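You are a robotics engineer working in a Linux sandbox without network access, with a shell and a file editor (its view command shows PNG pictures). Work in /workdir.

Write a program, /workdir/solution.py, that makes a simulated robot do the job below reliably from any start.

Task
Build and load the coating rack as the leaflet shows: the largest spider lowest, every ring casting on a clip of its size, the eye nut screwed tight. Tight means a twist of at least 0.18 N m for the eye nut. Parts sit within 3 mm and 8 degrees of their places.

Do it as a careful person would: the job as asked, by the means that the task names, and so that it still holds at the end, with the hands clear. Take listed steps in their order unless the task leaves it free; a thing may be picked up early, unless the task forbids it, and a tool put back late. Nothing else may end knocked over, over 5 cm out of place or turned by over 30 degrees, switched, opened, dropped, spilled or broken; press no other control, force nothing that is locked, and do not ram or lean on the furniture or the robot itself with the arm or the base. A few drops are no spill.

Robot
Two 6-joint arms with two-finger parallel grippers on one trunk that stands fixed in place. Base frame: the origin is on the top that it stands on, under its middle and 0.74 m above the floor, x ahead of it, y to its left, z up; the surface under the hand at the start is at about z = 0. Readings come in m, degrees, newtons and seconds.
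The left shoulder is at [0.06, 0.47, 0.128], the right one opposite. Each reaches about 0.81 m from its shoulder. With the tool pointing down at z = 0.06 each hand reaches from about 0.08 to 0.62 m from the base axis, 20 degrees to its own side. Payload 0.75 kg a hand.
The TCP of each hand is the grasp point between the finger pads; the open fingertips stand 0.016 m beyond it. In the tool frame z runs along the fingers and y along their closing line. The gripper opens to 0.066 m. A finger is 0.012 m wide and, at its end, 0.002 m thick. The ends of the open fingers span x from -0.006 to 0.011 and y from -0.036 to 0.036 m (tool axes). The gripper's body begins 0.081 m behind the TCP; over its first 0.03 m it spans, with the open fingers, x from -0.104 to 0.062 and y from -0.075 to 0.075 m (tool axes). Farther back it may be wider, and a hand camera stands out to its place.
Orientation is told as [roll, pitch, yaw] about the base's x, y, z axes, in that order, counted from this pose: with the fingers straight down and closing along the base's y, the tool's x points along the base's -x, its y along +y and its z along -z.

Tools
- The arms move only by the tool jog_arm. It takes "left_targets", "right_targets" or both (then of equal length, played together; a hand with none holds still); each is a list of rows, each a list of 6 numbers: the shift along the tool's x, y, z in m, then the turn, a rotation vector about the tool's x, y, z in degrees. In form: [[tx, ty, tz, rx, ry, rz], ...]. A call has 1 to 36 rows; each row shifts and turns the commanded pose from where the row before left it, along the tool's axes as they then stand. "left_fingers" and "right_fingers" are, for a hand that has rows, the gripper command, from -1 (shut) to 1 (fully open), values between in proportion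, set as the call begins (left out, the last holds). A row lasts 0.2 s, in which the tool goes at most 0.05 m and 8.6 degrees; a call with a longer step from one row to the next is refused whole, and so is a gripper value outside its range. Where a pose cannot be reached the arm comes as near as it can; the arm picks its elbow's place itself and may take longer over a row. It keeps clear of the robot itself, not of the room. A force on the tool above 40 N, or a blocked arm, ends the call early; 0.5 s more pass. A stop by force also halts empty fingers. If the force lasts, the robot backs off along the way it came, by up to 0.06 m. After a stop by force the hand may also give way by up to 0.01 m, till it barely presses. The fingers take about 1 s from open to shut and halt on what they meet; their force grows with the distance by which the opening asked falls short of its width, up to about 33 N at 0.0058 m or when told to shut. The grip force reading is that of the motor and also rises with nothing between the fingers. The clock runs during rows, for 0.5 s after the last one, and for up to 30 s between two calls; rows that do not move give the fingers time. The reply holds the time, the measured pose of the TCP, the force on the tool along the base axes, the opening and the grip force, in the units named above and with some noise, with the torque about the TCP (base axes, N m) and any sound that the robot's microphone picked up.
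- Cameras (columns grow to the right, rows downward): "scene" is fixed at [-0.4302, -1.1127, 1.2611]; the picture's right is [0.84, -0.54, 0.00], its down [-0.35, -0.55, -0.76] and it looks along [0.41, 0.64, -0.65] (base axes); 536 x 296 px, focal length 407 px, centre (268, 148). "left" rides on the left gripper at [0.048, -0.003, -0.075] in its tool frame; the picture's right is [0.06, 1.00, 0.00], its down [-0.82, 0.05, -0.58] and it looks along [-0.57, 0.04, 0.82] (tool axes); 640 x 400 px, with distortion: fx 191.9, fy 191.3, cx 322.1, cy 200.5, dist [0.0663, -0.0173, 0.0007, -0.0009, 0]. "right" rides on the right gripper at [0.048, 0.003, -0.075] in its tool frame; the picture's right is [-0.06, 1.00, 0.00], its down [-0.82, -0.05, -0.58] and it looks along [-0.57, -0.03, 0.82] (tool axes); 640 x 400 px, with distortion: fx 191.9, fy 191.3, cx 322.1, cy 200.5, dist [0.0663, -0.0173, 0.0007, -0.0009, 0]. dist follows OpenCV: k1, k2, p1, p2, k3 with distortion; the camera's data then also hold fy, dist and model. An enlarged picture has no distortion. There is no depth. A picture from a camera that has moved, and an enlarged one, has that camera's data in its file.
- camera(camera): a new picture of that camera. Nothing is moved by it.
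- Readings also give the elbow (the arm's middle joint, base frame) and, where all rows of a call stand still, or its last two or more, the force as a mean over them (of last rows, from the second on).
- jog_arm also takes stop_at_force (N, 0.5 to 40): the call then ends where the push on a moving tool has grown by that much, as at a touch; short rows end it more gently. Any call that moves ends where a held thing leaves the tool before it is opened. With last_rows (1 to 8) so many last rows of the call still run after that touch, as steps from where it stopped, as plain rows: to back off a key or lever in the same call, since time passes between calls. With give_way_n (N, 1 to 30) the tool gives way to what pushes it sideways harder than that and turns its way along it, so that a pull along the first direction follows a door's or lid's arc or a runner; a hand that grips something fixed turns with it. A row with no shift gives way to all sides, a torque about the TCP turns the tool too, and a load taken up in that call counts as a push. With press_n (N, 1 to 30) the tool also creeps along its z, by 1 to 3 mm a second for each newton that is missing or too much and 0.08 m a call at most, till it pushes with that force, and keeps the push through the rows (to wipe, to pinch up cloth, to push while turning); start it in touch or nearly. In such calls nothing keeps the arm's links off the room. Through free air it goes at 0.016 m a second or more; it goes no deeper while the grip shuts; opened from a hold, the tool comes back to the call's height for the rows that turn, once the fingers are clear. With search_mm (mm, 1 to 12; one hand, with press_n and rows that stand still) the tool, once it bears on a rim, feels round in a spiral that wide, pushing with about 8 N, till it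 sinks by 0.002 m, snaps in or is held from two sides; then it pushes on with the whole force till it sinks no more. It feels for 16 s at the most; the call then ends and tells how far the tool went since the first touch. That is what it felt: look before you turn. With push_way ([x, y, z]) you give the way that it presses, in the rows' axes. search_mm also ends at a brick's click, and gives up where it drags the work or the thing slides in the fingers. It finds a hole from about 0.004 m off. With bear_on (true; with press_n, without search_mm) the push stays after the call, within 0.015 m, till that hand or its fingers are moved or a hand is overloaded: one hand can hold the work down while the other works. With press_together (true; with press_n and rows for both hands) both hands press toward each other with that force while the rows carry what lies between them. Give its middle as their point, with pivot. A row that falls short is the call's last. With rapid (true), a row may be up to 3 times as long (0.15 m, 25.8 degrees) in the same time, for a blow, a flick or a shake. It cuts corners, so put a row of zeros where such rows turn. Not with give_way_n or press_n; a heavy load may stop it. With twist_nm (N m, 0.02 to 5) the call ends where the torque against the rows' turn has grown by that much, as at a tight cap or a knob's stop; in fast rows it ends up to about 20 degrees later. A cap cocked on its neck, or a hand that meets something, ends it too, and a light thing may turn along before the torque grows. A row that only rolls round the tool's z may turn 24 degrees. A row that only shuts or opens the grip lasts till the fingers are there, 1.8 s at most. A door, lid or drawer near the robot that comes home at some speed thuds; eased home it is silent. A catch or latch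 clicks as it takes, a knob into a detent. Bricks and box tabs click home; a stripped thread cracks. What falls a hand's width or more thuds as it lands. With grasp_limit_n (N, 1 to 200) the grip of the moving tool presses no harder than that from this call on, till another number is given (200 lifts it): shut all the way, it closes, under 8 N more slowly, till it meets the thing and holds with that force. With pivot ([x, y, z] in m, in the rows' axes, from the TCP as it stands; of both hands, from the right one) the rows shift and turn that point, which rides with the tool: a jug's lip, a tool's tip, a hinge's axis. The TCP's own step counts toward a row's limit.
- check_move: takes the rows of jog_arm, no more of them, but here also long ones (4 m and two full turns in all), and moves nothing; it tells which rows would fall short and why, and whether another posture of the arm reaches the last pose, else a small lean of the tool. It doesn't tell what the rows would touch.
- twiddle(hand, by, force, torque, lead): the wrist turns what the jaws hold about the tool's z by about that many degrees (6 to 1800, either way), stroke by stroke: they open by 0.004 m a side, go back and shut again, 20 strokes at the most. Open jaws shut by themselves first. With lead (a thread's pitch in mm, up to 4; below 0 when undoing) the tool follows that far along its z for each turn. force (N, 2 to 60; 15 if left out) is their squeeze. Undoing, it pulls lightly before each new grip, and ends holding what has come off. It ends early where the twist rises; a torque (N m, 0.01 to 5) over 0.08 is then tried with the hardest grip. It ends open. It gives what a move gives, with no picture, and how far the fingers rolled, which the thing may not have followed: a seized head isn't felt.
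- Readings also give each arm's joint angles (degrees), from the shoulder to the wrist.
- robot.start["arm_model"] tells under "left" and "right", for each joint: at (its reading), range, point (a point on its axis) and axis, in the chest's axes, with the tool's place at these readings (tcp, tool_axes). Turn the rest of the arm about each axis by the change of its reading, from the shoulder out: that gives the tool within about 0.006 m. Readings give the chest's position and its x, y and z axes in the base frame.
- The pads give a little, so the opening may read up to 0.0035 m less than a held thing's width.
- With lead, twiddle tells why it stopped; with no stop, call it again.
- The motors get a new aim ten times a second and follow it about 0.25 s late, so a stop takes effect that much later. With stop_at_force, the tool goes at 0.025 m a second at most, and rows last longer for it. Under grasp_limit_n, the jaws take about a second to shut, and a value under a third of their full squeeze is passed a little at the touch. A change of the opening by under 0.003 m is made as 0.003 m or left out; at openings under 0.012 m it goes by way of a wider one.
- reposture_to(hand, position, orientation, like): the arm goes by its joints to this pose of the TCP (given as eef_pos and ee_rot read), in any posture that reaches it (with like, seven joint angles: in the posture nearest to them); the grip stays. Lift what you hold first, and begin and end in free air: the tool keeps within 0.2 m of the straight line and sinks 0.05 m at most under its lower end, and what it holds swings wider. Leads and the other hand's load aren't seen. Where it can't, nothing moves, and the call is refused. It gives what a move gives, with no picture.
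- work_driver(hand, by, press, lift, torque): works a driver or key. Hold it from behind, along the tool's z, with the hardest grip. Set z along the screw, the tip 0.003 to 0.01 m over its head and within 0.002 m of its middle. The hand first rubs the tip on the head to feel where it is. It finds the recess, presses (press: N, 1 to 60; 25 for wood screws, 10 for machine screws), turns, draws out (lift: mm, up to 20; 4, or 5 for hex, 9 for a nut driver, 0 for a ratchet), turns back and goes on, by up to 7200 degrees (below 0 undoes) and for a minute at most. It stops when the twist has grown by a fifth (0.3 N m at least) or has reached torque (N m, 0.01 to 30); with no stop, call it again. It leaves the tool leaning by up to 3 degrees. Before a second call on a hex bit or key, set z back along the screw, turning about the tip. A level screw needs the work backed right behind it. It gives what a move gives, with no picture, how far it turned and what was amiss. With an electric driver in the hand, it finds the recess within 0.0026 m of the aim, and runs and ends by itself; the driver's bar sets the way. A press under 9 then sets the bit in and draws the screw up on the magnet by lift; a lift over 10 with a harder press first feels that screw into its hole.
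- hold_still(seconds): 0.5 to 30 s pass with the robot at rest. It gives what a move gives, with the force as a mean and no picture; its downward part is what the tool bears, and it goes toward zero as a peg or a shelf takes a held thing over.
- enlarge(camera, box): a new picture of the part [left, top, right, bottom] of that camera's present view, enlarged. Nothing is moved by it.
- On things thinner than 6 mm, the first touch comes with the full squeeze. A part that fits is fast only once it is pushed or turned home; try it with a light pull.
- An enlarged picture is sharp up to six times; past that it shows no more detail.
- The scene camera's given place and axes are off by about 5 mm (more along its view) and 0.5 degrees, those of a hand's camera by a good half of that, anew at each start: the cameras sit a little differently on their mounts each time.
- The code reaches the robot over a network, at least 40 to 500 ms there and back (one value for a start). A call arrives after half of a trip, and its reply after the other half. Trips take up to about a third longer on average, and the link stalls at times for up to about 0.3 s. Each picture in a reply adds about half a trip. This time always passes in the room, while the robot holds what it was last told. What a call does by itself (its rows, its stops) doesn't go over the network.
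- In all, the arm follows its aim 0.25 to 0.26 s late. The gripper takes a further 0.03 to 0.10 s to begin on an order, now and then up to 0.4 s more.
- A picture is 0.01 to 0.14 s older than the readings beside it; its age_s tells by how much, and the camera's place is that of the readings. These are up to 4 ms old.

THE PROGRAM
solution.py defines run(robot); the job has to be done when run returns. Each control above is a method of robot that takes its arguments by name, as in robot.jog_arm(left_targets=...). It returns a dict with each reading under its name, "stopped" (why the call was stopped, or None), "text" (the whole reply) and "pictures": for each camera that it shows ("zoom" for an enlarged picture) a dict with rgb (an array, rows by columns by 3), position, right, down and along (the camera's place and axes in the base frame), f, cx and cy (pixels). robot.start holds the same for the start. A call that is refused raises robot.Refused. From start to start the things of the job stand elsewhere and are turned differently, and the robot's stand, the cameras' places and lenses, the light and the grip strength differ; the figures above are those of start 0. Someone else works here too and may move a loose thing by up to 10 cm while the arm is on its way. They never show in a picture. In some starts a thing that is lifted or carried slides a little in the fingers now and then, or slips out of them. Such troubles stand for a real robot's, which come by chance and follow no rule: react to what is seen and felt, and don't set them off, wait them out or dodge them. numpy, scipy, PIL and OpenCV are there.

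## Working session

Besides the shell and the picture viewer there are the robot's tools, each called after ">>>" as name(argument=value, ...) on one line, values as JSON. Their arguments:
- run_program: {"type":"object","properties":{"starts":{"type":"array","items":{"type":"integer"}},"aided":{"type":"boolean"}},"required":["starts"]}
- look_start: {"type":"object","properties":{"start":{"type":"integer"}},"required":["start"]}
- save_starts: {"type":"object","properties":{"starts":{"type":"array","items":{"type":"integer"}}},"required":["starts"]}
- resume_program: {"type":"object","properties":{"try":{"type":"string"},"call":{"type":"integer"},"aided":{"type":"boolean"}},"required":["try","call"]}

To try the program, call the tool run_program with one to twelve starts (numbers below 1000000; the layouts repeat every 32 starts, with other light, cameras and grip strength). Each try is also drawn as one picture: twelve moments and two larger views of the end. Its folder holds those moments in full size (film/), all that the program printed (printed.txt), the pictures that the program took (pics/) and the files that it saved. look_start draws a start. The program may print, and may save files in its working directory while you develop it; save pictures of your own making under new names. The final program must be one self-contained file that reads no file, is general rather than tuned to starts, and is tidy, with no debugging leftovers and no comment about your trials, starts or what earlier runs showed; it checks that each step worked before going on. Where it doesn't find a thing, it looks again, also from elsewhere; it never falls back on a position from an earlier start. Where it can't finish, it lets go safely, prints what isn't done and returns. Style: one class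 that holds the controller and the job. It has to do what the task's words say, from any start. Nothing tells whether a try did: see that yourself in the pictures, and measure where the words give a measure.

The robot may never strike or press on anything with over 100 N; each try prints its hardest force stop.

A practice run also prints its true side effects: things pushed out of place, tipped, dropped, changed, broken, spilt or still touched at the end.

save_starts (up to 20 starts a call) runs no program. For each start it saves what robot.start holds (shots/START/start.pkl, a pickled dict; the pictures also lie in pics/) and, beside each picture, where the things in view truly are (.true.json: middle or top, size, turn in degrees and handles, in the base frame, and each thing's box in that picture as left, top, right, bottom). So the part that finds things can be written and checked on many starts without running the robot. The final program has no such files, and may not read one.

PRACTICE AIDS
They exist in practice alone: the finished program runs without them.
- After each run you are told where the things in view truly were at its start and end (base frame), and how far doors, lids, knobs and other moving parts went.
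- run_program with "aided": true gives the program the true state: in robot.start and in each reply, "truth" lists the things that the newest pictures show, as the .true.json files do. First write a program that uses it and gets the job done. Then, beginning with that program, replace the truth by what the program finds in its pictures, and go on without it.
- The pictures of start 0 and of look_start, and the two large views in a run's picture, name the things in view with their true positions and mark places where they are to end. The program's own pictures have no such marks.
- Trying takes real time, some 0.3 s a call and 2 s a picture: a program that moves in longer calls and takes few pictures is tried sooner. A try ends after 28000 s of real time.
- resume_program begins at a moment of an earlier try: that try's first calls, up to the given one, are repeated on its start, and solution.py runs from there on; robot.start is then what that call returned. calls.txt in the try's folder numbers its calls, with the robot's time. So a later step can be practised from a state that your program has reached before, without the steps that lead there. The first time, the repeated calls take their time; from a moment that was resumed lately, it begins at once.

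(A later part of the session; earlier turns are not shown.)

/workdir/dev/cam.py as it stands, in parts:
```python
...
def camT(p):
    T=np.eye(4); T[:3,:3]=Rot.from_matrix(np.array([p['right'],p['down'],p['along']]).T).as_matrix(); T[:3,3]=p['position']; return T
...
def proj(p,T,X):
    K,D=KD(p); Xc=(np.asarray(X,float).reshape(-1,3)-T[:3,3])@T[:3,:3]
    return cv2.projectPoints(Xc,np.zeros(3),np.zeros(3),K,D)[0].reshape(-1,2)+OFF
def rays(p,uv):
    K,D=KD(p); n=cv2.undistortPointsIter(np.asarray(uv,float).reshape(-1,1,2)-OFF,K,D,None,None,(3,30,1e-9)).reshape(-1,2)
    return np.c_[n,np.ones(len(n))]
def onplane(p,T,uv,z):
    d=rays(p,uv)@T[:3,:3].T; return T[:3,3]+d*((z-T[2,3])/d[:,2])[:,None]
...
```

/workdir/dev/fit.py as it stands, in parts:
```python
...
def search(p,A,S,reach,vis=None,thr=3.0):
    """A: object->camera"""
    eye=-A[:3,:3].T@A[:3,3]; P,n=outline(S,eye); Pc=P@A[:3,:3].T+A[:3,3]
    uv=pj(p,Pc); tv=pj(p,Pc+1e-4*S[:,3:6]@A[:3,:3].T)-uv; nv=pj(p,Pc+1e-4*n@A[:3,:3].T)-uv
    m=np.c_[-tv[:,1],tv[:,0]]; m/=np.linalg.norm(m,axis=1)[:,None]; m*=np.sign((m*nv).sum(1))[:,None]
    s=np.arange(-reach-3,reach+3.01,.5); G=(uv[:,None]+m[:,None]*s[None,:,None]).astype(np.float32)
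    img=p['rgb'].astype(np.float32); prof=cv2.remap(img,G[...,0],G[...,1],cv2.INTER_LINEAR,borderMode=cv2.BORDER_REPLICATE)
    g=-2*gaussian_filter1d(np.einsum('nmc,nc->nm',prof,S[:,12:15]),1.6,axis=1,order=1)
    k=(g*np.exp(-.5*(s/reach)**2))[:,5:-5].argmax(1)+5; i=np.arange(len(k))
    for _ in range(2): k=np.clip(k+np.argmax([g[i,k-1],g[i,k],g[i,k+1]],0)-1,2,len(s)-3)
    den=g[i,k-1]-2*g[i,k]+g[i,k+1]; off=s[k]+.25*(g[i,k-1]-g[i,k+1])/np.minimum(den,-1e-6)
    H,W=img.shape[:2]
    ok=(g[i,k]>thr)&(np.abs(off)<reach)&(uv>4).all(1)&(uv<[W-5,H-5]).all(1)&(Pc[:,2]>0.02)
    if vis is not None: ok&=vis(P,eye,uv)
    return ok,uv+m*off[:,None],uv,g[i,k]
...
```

View /workdir/view/a.png

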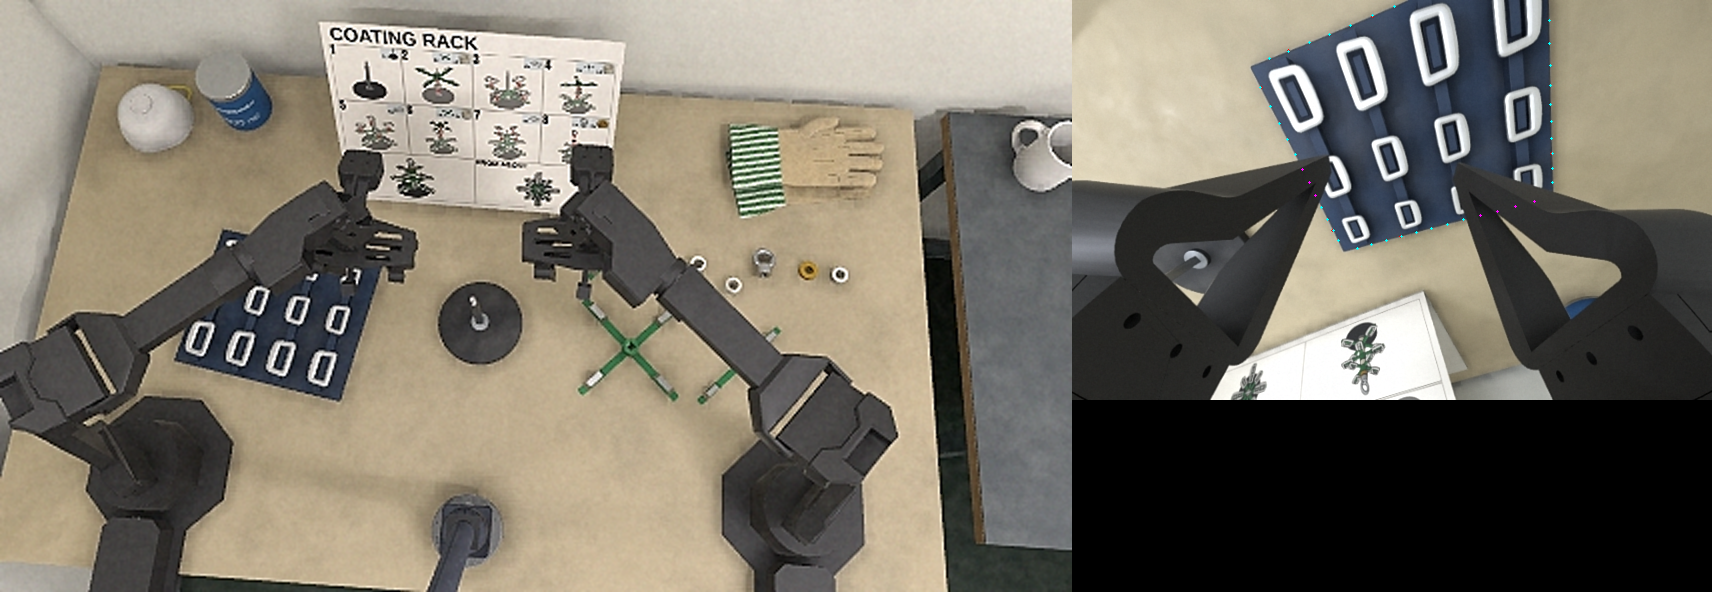

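```bash
cd /workdir; python3 - <<'E'
import cv2,numpy as np,pickle,sys
sys.path.insert(0,'dev')
from cam import *
np.set_printoptions(precision=3,suppress=True)
def go(s,off,br,tr,others):
    p=pickle.load(open(f'shots/{s}/start.pkl','rb'))['pictures']['scene']; T=camT(p); c=proj(p,T,[0.42,0,0.05])[0]
    px=lambda u:(np.array(u)-off-[260,190])/2.2+c
    b=onplane(p,T,[px(br)],0)[0]; d=(rays(p,[px(tr)])@T[:3,:3].T)[0]; t=T[:3,3]+d*(b[1]-T[1,3])/d[1]
    print(s,'br',b,'tr',t,[onplane(p,T,[px(u)],z)[0] for u,z in others])
go(31,[520,380],(799,553),(863,431),[((696,463),0),((865,527),0),((694,562),0.01)])
go(13,[520,0],(896,304),(999,182),[((978,267),0),((756,280),.01),((808,90),.03)])
go(23,[0,760],(172,887),(230,760),[((183,988),.01)])
p=pickle.load(open(f'shots/11/start.pkl','rb'))['pictures']['scene']; T=camT(p)
for n,u,z in (('can',(247,108),0),('cantop',(223,74),.15),('mask',(155,118),.03),('tl',(319,22),.25),('tr',(625,43),.25),('glove',(740,215),0.01),('glove',(730,124),0.01),('corner',(105,67),0),('corner',(915,115),0),('corner',(947,590),0)): print(n,onplane(p,T,[np.array(u)/2],z)[0])
E
```

```text
31 br [0.522 0.063 0.   ] tr [0.671 0.063 0.262] [array([0.518, 0.473, 0.   ]), array([0.7  , 0.049, 0.   ]), array([0.31 , 0.159, 0.01 ])]
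13 br [ 0.503 -0.312  0.   ] tr [ 0.654 -0.312  0.253] [array([ 0.691, -0.313,  0.   ]), array([ 0.292, -0.151,  0.01 ]), array([0.629, 0.265, 0.03 ])]
23 br [0.485 0.281 0.   ] tr [0.629 0.281 0.19 ] [array([0.312, 0.051, 0.01 ])]
can [0.661 0.427 0.   ]
cantop [0.635 0.404 0.15 ]
mask [0.616 0.562 0.03 ]
tl [0.666 0.235 0.25 ]
tr [ 0.661 -0.19   0.25 ]
glove [ 0.517 -0.409  0.01 ]
glove [ 0.68  -0.393  0.01 ]
corner [0.723 0.686 0.   ]
corner [ 0.723 -0.71   0.   ]
corner [-0.037 -0.705  0.   ]
```

```bash
mkdir -p /workdir/src; cd /workdir; cat > src/a_geom.py <<'E'
"""Builds and loads the coating rack with two arms and their hand cameras.

Every thing is found by fitting its known outline to edges in the pictures. The joint and
camera errors are calibrated on the stand and the tray first. Each part is then measured
before the grip, in the fingers, and again where it ends.
"""
import itertools
from types import SimpleNamespace

import cv2
import numpy as np
from numpy.linalg import inv, norm
from scipy.ndimage import gaussian_filter1d, maximum_filter
from scipy.spatial.transform import Rotation

MM = 1e-3
DEG = np.pi / 180
X, Y, Z = np.eye(3)


# ---------------------------------------------------------------- poses (4 x 4 matrices)

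def shift(x=0.0, y=0.0, z=0.0):
    pose = np.eye(4)
    pose[:3, 3] = x, y, z
    return pose


def turn(axis, angle):
    pose = np.eye(4)
    pose[:3, :3] = cv2.Rodrigues(np.asarray(axis, float) * angle)[0]
    return pose


def from_twist(twist):
    return shift(*twist[:3]) @ turn(twist[3:], 1.0)


def to_twist(pose):
    return np.r_[pose[:3, 3], Rotation.from_matrix(pose[:3, :3]).as_rotvec()]


def from_axes(position, axes):
    pose = shift(*position)
    pose[:3, :3] = Rotation.from_matrix(np.transpose(axes)).as_matrix()
    return pose


def flat(x, y, yaw=0.0, z=0.0):
    return shift(x, y, z) @ turn(Z, yaw)


def yaw_of(pose):
    return np.arctan2(pose[1, 0], pose[0, 0])


def carried(pose, points):
    return points @ pose[:3, :3].T + pose[:3, 3]


def unit(vectors):
    return vectors / np.maximum(norm(vectors, axis=-1, keepdims=True), 1e-12)


def apart(a, b):
    """Distance between two poses, seen from above."""
    return norm(a[:2, 3] - b[:2, 3])


# ---------------------------------------------------------------- the arms

HANDS = ('left', 'right')
OTHER = {'left': 'right', 'right': 'left'}
SENSE = {'left': -1, 'right': 1}
SHOULDER = {'left': np.array([0.06, 0.47, 0.128]), 'right': np.array([0.06, -0.47, 0.128])}
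UPPER_ARM, FOREARM, HAND_LENGTH = np.array([0.0595, 0, 0.3]), 0.3, 0.1998
LONGEST_REACH = 0.597
JOINT_LOW = np.array([-120, -95, 15, -150, 12, -168]) * DEG
JOINT_HIGH = np.array([120, 66, 168, 150, 121, 168]) * DEG
STIFFNESS = np.array([80, 80, 80, 40, 40, 10])
DOWN = turn(Y, np.pi)
FULL_OPENING = 0.066
FINGERTIP = 0.0165
PAD = np.array([0.003, 0, 0.0115])
MOUNT = {hand: from_axes((0.0475, 0.0028 * s, -0.0753),
                         [(-0.0597 * s, 0.9982, 0), (-0.8168, -0.0489 * s, -0.5748),
                          (-0.5738, -0.0343 * s, 0.8183)]) for hand, s in SENSE.items()}
# Boxes round the gripper in mm (x, |y|, z from and to); the first four ride on a finger.
GRIPPER_BOXES = MM * np.array([
    (-3, 9, 0, 5, 9, 16.5), (-8, 12, 0, 10, -2, 9), (-18, 20, 0, 20, -24, -2),
    (-29, 33, 0, 27, -72, -24), (-25, 25, 0, 79, -102, -70), (20, 65, 0, 11, -94, -67),
    (-120, -20, 0, 25, -140, -89), (-38, 38, 0, 38, -228, -100)])


def chain(hand, q):
    """The tool's pose, and a point on each joint's axis with that axis' direction."""
    s = SENSE[hand]
    links = (SHOULDER[hand], 0 * Z, UPPER_ARM, FOREARM * Z, 0 * Z, 0 * Z)
    pose, points, axes = np.eye(4), [], []
    for link, axis, angle in zip(links, (s * Z, Y, Y, s * Z, Y, s * Z), q):
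        pose = pose @ shift(*link) @ turn(axis, angle)
        points.append(pose[:3, 3])
        axes.append(pose[:3, :3] @ axis)
    return pose @ shift(z=HAND_LENGTH), np.array(points), np.array(axes)


def jacobian(hand, q, point=None):
    pose, points, axes = chain(hand, q)
    point = pose[:3, 3] if point is None else point
    return np.hstack([np.cross(axes, point - points), axes]).T


def gravity_levers(hand, q):
    return -jacobian(hand, q, carried(chain(hand, q)[0], -0.13 * Z))[2]


def wrist_of(hand, pose):
    return pose[:3, 3] - HAND_LENGTH * pose[:3, 2] - SHOULDER[hand]


def solve_joints(hand, pose):
    """Joint angles with the elbow up; a pose beyond reach gives the stretched arm."""
    wrist, upper = wrist_of(hand, pose), norm(UPPER_ARM)
    out, length = norm(wrist[:2]), norm(wrist)
    bend = np.arccos(min(1.0, (upper ** 2 + length ** 2 - FOREARM ** 2) / (2 * upper * length)))
    first = np.arctan2(out, wrist[2]) - bend
    second = np.arctan2(out - upper * np.sin(first), wrist[2] - upper * np.cos(first))
    first -= np.arctan2(UPPER_ARM[0], UPPER_ARM[2])
    bearing = np.arctan2(wrist[1], wrist[0])
    rest = turn(Y, -second) @ turn(Z, -bearing) @ pose
    s = SENSE[hand]
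    return np.array([s * bearing, first, second - first, s * np.arctan2(rest[1, 2], rest[0, 2]),
                     np.arccos(np.clip(rest[2, 2], -1, 1)), s * np.arctan2(rest[2, 1], -rest[2, 0])])


def reach_left(hand, pose):
    """How far (m, with 1 degree as 1 mm) a pose lies within the arm's limits."""
    spare = LONGEST_REACH - norm(wrist_of(hand, pose))
    if spare < 0:
        return spare
    q = solve_joints(hand, pose)
    return min(spare, np.min(np.minimum(q - JOINT_LOW, JOINT_HIGH - q)) / DEG * MM)


def leaned(hand, pose):
    """The pose, leaning toward the shoulder just as far as the arm needs to get there."""
    across = unit(np.cross(pose[:3, 3] - SHOULDER[hand], Z))
    place = shift(*pose[:3, 3])
    for _ in range(40):
        if norm(wrist_of(hand, pose)) <= LONGEST_REACH:
            break
        pose = place @ turn(across, 2 * DEG) @ inv(place) @ pose
    return pose


E
cat > src/b_shapes.py <<'E'
# ---------------------------------------------------------------- shapes of the things (mm)
# An outline is a table of samples: place, direction along the edge, direction outward, the
# rounded box section there (half width, half height, radius) and the weights of red, green
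# and blue under which the thing is brighter than what lies around it.

GREEN, BRASS, WHITE, DARK = (-.7, 1, -.3), (.5, .5, -1), (0, 0, 1), (-.33, -.33, -.34)
LIGHT, STEEL, BRIGHT_STEEL, BLUE = (.33, .33, .34), (-1.5, 0, 1.5), (-.7, 0, 1.4), (-.8, 0, .4)
SHARP = (0, 0, 0)
SIZES = ('large', 'medium', 'small')
FLANGE_TOP, POST_TOP, STUD_TOP = 0.016, 0.124, 0.148
RING_ON_TRAY, RING_ON_ARM = 0.020, 0.0028
# size: reach of the arms, place of the clips, half length of a clip's top, turn of the hole
SPIDERS = {'large': (104.5, 74.5, 13.5, 0), 'medium': (87, 62, 10.1, 45), 'small': (70, 50.2, 6.7, 0)}
RINGS = {'large': (27, 17.5), 'medium': (22.5, 15.5), 'small': (17.5, 13.5)}
# Half of a ring's outer edge and of its hole, as shares of its half length and half width.
RING_EDGE = ((0, -1), (.75, -.99), (.93, -.88), (1, -.6), (.94, .45), (.86, .72), (.68, .86),
             (.35, .96), (0, 1))
RING_HOLE = ((0, .35), (.69, .35), (.69, -.51), (0, -.51))
RING_ROUNDING = 1.5, 0.8
NUT = SimpleNamespace(radius=11, barrel=15, eye=30.5, eye_radius=14.5, wire=4)


def samples(places, along, outward, section, colour):
    parts = (places, along, outward, section, colour)
    return np.hstack([np.broadcast_to(part, np.shape(places)) for part in parts])


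def line(start, end, outward, section, colour, count):
    start, way = np.array(start, float), np.subtract(end, start)
    along = unit(way)
    outward = unit(outward - along * (along @ outward))
    places = start + np.outer((np.arange(count) + .5) / count, way)
    return samples(places, along, outward, section, colour)


def bar(start, end, across, section, colour, count):
    return np.vstack([line(start, end, side * across, section, colour, count) for side in (1, -1)])


def circle(radius, z, side, section, colour, count, first=0, last=360):
    angles = (first + (np.arange(count) + .5) / count * (last - first)) * DEG
    out = np.c_[np.cos(angles), np.sin(angles), 0 * angles]
    return samples(out * radius + z * Z, np.cross(Z, out), out * side, section, colour)


def cylinder(radius, height, colour, count, first=0, last=360):
    return circle(radius - 1, height / 2, 1, (1, height / 2, .4), colour, count, first, last)


def moved(edges, pose):
    rotation = pose[:3, :3].T
    return np.hstack([carried(pose, edges[:, :3]), edges[:, 3:6] @ rotation,
                      edges[:, 6:9] @ rotation, edges[:, 9:]])


def around(edges, count):
    return np.vstack([moved(edges, turn(Z, 2 * np.pi * k / count)) for k in range(count)])


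def beads(start, end, radius):
    """Balls (x, y, z, radius) in a row: the body of a thing, for sight lines and clearance."""
    count = 1 + int(np.ceil(norm(np.subtract(end, start)) / radius))
    return np.c_[np.linspace(start, end, count), np.full(count, radius)]


def hoop(radius, z, ball):
    out = circle(radius, z, 1, SHARP, WHITE, int(2 * np.pi * radius / ball) + 1)[:, :3]
    return np.c_[out, np.full(len(out), ball)]


def moved_balls(balls, pose):
    return np.c_[carried(pose, balls[:, :3]), balls[:, 3]]


def shape(edges, balls, colour, blob, symmetry, width=0, height=0, rests=(np.eye(4),), step=3):
    """blob: radius and height of the patch by which the thing is first noticed; symmetry: the
    turns that leave it the same (0: any); rests: how it can lie; step: the first search's grid."""
    edges = np.vstack(edges) * np.repeat([MM, 1, 1, MM, 1], 3)
    return SimpleNamespace(edges=edges, balls=np.vstack(balls) * MM, colour=np.array(colour),
                           blob=np.array(blob) * MM, symmetry=symmetry, width=width * MM,
                           height=height * MM, rests=rests, step=step * MM,
                           radius=norm(edges[:, :2], axis=1).max())


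def spider_shape(tip, clip, top, hole_turn):
    section, z = (4.57, 1.3, .4), 1.3
    hole = line((5.4, -4, 19.5), (5.4, 4, 19.5), -X, SHARP, LIGHT, 3)
    arm = np.vstack([
        bar((15, 0, z), (clip - top - 9, 0, z), Y, section, GREEN, 7),
        bar((tip - 5, 0, z), (tip - 1, 0, z), Y, section, GREEN, 2),
        line((tip - 1, -4, z), (tip - 1, 4, z), X, (1, z, .4), GREEN, 3),
        bar((clip - top + 1, 0, 14.75), (clip + top - 1, 0, 14.75), Y, (3, .2, 0), WHITE, 3),
        cylinder(12.4, 20, GREEN, 4, 33, 57), moved(hole, turn(Z, hole_turn * DEG))])
    body = np.vstack([beads((16, 0, z), (tip - 4, 0, z), 4),
                      beads((clip - top, 0, 10), (clip + top, 0, 10), 4.5)])
    balls = [moved_balls(body, turn(Z, k * np.pi / 2)) for k in range(4)] + [(0, 0, 10, 12.4)]
    return shape([around(arm, 4)], balls, GREEN, (13, 12), 4, 24.8, 20)


def ring_shape(half_length, half_width):
    edges = []
    for corners, rounding in zip((RING_EDGE, RING_HOLE), RING_ROUNDING):
        points = np.c_[np.multiply(corners, (half_length, half_width)), np.full(len(corners), 2.5)]
        for start, end in zip(points, points[1:]):
            out, count = unit(np.cross(end - start, Z)), int(norm(end - start) / 3.5) + 1
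            for mirror in ((1, 1, 1), (-1, 1, 1)):
                edges.append(line((start - 2 * out) * mirror, (end - 2 * out) * mirror, out * mirror,
                                  (2, 2.5, rounding), WHITE, count))
    a, b = .83 * half_length, .72 * half_width
    corners = [(a, -b, 2.5), (a, .9 * b, 2.5), (-a, .9 * b, 2.5), (-a, -b, 2.5), (a, -b, 2.5)]
    balls = [beads(p, q, .29 * half_width) for p, q in zip(corners, corners[1:])]
    rests = (np.eye(4), shift(z=RING_ON_TRAY))
    return shape(edges, balls, WHITE, (.8 * half_length, 3), 1, 2 * half_width, 5, rests, 2)


def nut_shape():
    wire = (NUT.wire,) * 3
    eye = [circle(NUT.eye_radius, 0, 1, wire, STEEL, 26, -40, 220),
           circle(NUT.eye_radius, 0, -1, wire, STEEL, 14, -25, 205)]
    upright = shift(z=NUT.eye) @ turn(X, np.pi / 2)
    edges = [moved(np.vstack(eye), upright), circle(NUT.radius - 1, 1, 1, (1, 1, .7), STEEL, 24),
             bar((0, 0, 1.5), (0, 0, NUT.barrel - 1.5), X, (0, 0, 0), STEEL, 6)]
    edges[-1][:, 9:12] = NUT.radius
    balls = [moved_balls(hoop(NUT.eye_radius, 0, NUT.wire), upright), (0, 0, 8.5, NUT.radius)]
    lying = shift(0, 25 * MM, 14.1 * MM) @ turn(X, 103 * DEG)
    return shape(edges, balls, STEEL, (17, 9), 2, 2 * NUT.wire, 49, (lying, np.eye(4)), 2)


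def leaflet_shape():
    lean = np.array([148, 0, 257])
    edges = [line((0, -205, 0), (0, 205, 0), -X, SHARP, WHITE, 24)]
    edges += [line(210 * side, 210 * side + .4 * lean, side, SHARP, WHITE, 8) for side in (Y, -Y)]
    rows = [share * lean + 12 * unit(np.cross(Y, lean)) for share in np.linspace(.03, .97, 15)]
    rows += [(185 - 37 * share, 0, 257 * share) for share in np.linspace(.04, .9, 10)]
    balls = [beads(row - 200 * Y, row + 200 * Y, 14) for row in np.array(rows)]
    return shape(edges, balls, WHITE, (0, 0), 1, step=10)


def tray_shape():
    section = (1, 3, .5)
    sides = np.vstack([line((110.9, -125, 3), (110.9, 125, 3), X, section, BLUE, 16),
                       line((-102, 133.9, 3), (102, 133.9, 3), Y, section, BLUE, 16)])
    balls = [beads((x, -123, 0), (x, 123, 0), 14) for x in np.linspace(-100, 100, 9)]
    return shape([around(sides, 2)], balls, BLUE, (120, 6), 2, step=10)


def finger_edges(opening):
    corners = np.array([(-2.5, 0, 16.5), (8.3, 0, 16.5), (7.45, 2.1, 16.1), (-17.35, 4.1, -24.8),
                        (13, 14.66, -11.8)]) + opening / MM / 2 * Y
    edges = []
    for side in (1, -1):
        back, front, outer, up_back, up_outer = corners * (1, side, 1)
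        edges += [line(back + X, front - X, np.array([0, -side, .3]), SHARP, DARK, 6),
                  line(back - Z, up_back, np.array([-.3, -side, 0]), SHARP, DARK, 12),
                  line(outer - Z, up_outer, np.array([1, 0, .5]), SHARP, DARK, 12)]
    return np.vstack(edges) * np.repeat([MM, 1, 1, MM, 1], 3)


POST_BALLS = [beads((0, 0, 22), (0, 0, 122), 7), beads((0, 0, 130), (0, 0, 144), 4)]
SHAPES = {
    'stand': shape([circle(64, 5.2, 1, (2, 5.2, 1), DARK, 56), circle(13.9, 16.5, 1, SHARP, LIGHT, 16),
                    bar((0, 0, 135), (0, 0, 144), X, (3.9, 3.9, 3.9), BRIGHT_STEEL, 5)],
                   POST_BALLS + [hoop(58, 3, 8), hoop(42, 1, 9)], DARK, (66, 10), 0, step=6),
    'post': shape([around(line((5, -4, 16.6), (5, 4, 16.6), X, SHARP, DARK, 5), 4),
                   bar((0, 0, 19), (0, 0, 120), X, (5, 5, 0), DARK, 40)],
                  [beads((0, 0, 21), (0, 0, 122), 4.9)], DARK, (0, 0), 4, step=.5),
    'spacer': shape([circle(11, 15.7, 1, SHARP, WHITE, 28), circle(7.3, 15.5, -1, SHARP, WHITE, 20)],
                    [hoop(6, 5, 5), hoop(6.5, 11.5, 4.5)], BRIGHT_STEEL, (11, 14), 0, 22, 16, step=1.5),
    'collar': shape([cylinder(13, 10, BRASS, 32), circle(6, 9.5, -1, SHARP, BRASS, 16)],
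                    [hoop(8.5, 5, 4.8)], BRASS, (13, 7), 0, 26, 10, step=2),
    'nut': nut_shape(), 'leaflet': leaflet_shape(), 'tray': tray_shape(),
    **{size + ' spider': spider_shape(*SPIDERS[size]) for size in SIZES},
    **{size + ' ring': ring_shape(*RINGS[size]) for size in SIZES}}
MAST = np.vstack([beads((0, 0, 0), (0, 0, .06), .055), beads((0, 0, .06), (-.02, 0, .4), .035)])


E
cat > src/c_vision.py <<'E'
# ---------------------------------------------------------------- fitting outlines to pictures

def project(picture, points):
    """Pixels of points that are given in the camera's frame."""
    depth = np.maximum(points[..., 2], 1e-3)
    x, y = points[..., 0] / depth, points[..., 1] / depth
    k1, k2, p1, p2 = picture.get('dist', np.zeros(4))[:4]
    r2 = np.minimum(x * x + y * y, 4.5)
    gain = 1 + k1 * r2 + k2 * r2 * r2
    u = x * gain + 2 * p1 * x * y + p2 * (r2 + 2 * x * x)
    v = y * gain + 2 * p2 * x * y + p1 * (r2 + 2 * y * y)
    return np.stack([u * picture['f'] + picture['cx'] - .5,
                     v * picture.get('fy', picture['f']) + picture['cy'] - .5], -1)


def pixels_at(image, uv):
    return cv2.remap(image, uv.astype(np.float32), None, cv2.INTER_LINEAR,
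                     borderMode=cv2.BORDER_REPLICATE)


def in_frame(picture, uv, border=4):
    rows, columns = picture['rgb'].shape[:2]
    return np.all((uv > border) & (uv < (columns - 1 - border, rows - 1 - border)), axis=-1)


def silhouette(edges, eye):
    """The point of each section that a sight line grazes, and the outward normal there."""
    centre, along, out = edges[:, :3], edges[:, 3:6], edges[:, 6:9]
    wide, high, radius = edges[:, 9:10], edges[:, 10:11], edges[:, 11:12]
    up = np.cross(along, out)
    level = np.abs(np.sum(up * (eye - centre), 1, keepdims=True)) > 0
    points = centre
    for _ in range(2):
        normal = unit(np.cross(along, points - eye))
        normal *= np.where(np.sum(normal * out, 1, keepdims=True) < 0, -1, 1)
        corner = np.sign(np.sum(normal * up, 1, keepdims=True)) * level
        points = centre + out * (wide - radius) + up * (high - radius) * corner + normal * radius
    return points, normal


def edge_pixels(picture, seen, edges):
    """For a thing at `seen` in the camera's frame: its outline in space and in the picture."""
    points, normal = silhouette(edges, inv(seen)[:3, 3])
    uv = project(picture, carried(seen, points))
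    along = unit(project(picture, carried(seen, points + 1e-5 * edges[:, 3:6])) - uv)
    outward = (project(picture, carried(seen, points + 1e-5 * normal)) - uv) / 1e-5
    across = along[:, ::-1] * (-1, 1)
    scale = np.sum(across * outward, 1)
    return SimpleNamespace(points=points, normal=normal, uv=uv, along=along,
                           across=across * np.sign(scale)[:, None], scale=np.abs(scale) + 1e-6)


def behind_balls(points, eye, balls):
    sight = points - eye
    length = norm(sight, axis=1, keepdims=True)
    centres = balls[:, :3] - eye
    depth = sight / length @ centres.T
    miss = np.sum(centres ** 2, 1) - depth ** 2
    return np.any((miss < balls[:, 3] ** 2) & (depth < length - balls[:, 3]) & (depth > 0), axis=1)


def behind_fingers(points, eye, opening):
    """Points and eye in the tool's frame; the sight lines are judged where they pass the tips."""
    rise = points[..., 2:] - eye[2]
    tips = eye + (points - eye) * (FINGERTIP - eye[2]) / np.maximum(rise, 1e-3)
    x, beyond = tips[..., 0], np.abs(tips[..., 1]) - opening / 2
    inner = beyond > -1.5 * MM + np.maximum(0, -2.5 * MM - x) * (4.5 * opening + .05)
    outer = x < np.maximum(-1 * MM, 10 * MM - beyond * .25)
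    between = (np.abs(points[..., 1]) < opening / 2 - MM) & (points[..., 2] < FINGERTIP)
    return inner & outer & ~between | (rise[..., 0] < 5 * MM)


def nearest_edges(picture, outline, colours, reach):
    """How far outward (m) the picture's edge lies from each sample, and whether there is one."""
    span = np.maximum(reach * outline.scale, 1.5)[:, None]
    half = min(np.ceil(np.median(span) * 1.5), 90) + 3
    steps = np.arange(-half, half + .1, .5)
    grid = outline.uv[:, None] + outline.across[:, None] * steps[:, None]
    rgb = sum(pixels_at(picture['image'], grid + side * outline.along[:, None]) for side in (-1, 0, 1))
    slope = gaussian_filter1d(np.einsum('nmc,nc->nm', rgb, colours), 1.8, axis=1, order=1) / -1.5
    peak = (slope[:, 1:-1] >= slope[:, :-2]) & (slope[:, 1:-1] > slope[:, 2:])
    weight = peak * np.minimum(slope[:, 1:-1], 20 + .2 * slope[:, 1:-1])
    best = np.argmax(weight * np.exp(-(steps[1:-1] / span) ** 2), axis=1) + 1
    before, at, after = (slope[np.arange(len(best)), best + k] for k in (-1, 0, 1))
    offset = steps[best] + .25 * (before - after) / np.minimum(before - 2 * at + after, -1e-6)
    return offset / outline.scale, (at > 2.5) & (np.abs(offset) < 1.3 * span[:, 0])


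def fit_outline(picture, seen, edges, prior, reach):
    """Refines `seen`. prior: the information matrix of a twist from it, in the thing's axes."""
    start = seen
    for width in np.geomspace(reach, .6 * MM, 5):
        outline = edge_pixels(picture, seen, edges)
        offset, found = nearest_edges(picture, outline, edges[:, 12:], width)
        rows = np.hstack([outline.normal, np.cross(outline.points, outline.normal)])
        noise = np.hypot(.3 / outline.scale, .12 * MM)
        gone, step = to_twist(inv(start) @ seen), np.zeros(6)
        for spread in (1, .5, .3, .3):
            scale = np.maximum(spread * width, noise)
            weight = found / noise ** 2 / (1 + ((offset - rows @ step) / scale) ** 2) ** 2 / 3
            information = rows.T * weight @ rows
            pull = rows.T @ (weight * offset)
            step = np.linalg.solve(information + prior, pull - prior @ gone)
        seen = seen @ from_twist(step)
    good = found & (np.abs(offset - rows @ step) < np.maximum(.6 * MM, .8 / outline.scale))
    return SimpleNamespace(seen=seen, information=information, pull=pull - information @ step,
                           count=int(good.sum()), share=good.mean(), good=good, outline=outline)


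def best_on_grid(picture, camera, edges, pose, centre, radius, yaws, step):
    """The pose, slid over the table and turned about `centre`, whose outline best meets edges."""
    blur = max(.7, .55 * step * picture['f'] / norm(camera[:3, 3] - pose[:3, 3]))
    shrink = min(1.0, 1.5 / blur)
    image = cv2.resize(picture['image'], None, fx=shrink, fy=shrink, interpolation=cv2.INTER_AREA)
    image = cv2.GaussianBlur(image, (0, 0), blur * shrink)
    dv, du = (slope * 2.5 * blur * shrink for slope in np.gradient(image, axis=(0, 1)))
    ticks = np.arange(-round(radius / step), round(radius / step) + 1) * step
    slides = np.array([(x, y, 0) for x in ticks for y in ticks if np.hypot(x, y) < radius + step])
    best = (-np.inf, pose)
    for yaw in yaws:
        turned = shift(*centre) @ turn(Z, yaw) @ shift(*-centre) @ pose
        seen = inv(camera) @ turned
        outline = edge_pixels(picture, seen, edges)
        uv = project(picture, carried(seen, outline.points)[:, None] + slides @ camera[:3, :3])
        small = (uv + .5) * shrink - .5
        across = outline.across[:, None]
        slope = pixels_at(du, small) * across[..., :1] + pixels_at(dv, small) * across[..., 1:]
        contrast = -np.einsum('nmc,nc->nm', slope, edges[:, 12:])
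        score = np.sum((np.tanh(contrast / 18) + contrast / 250) * in_frame(picture, uv), axis=0)
        if score.max() > best[0]:
            best = (score.max(), shift(*slides[score.argmax()]) @ turned)
    return best[1]


E
```

```text
(no output)
```

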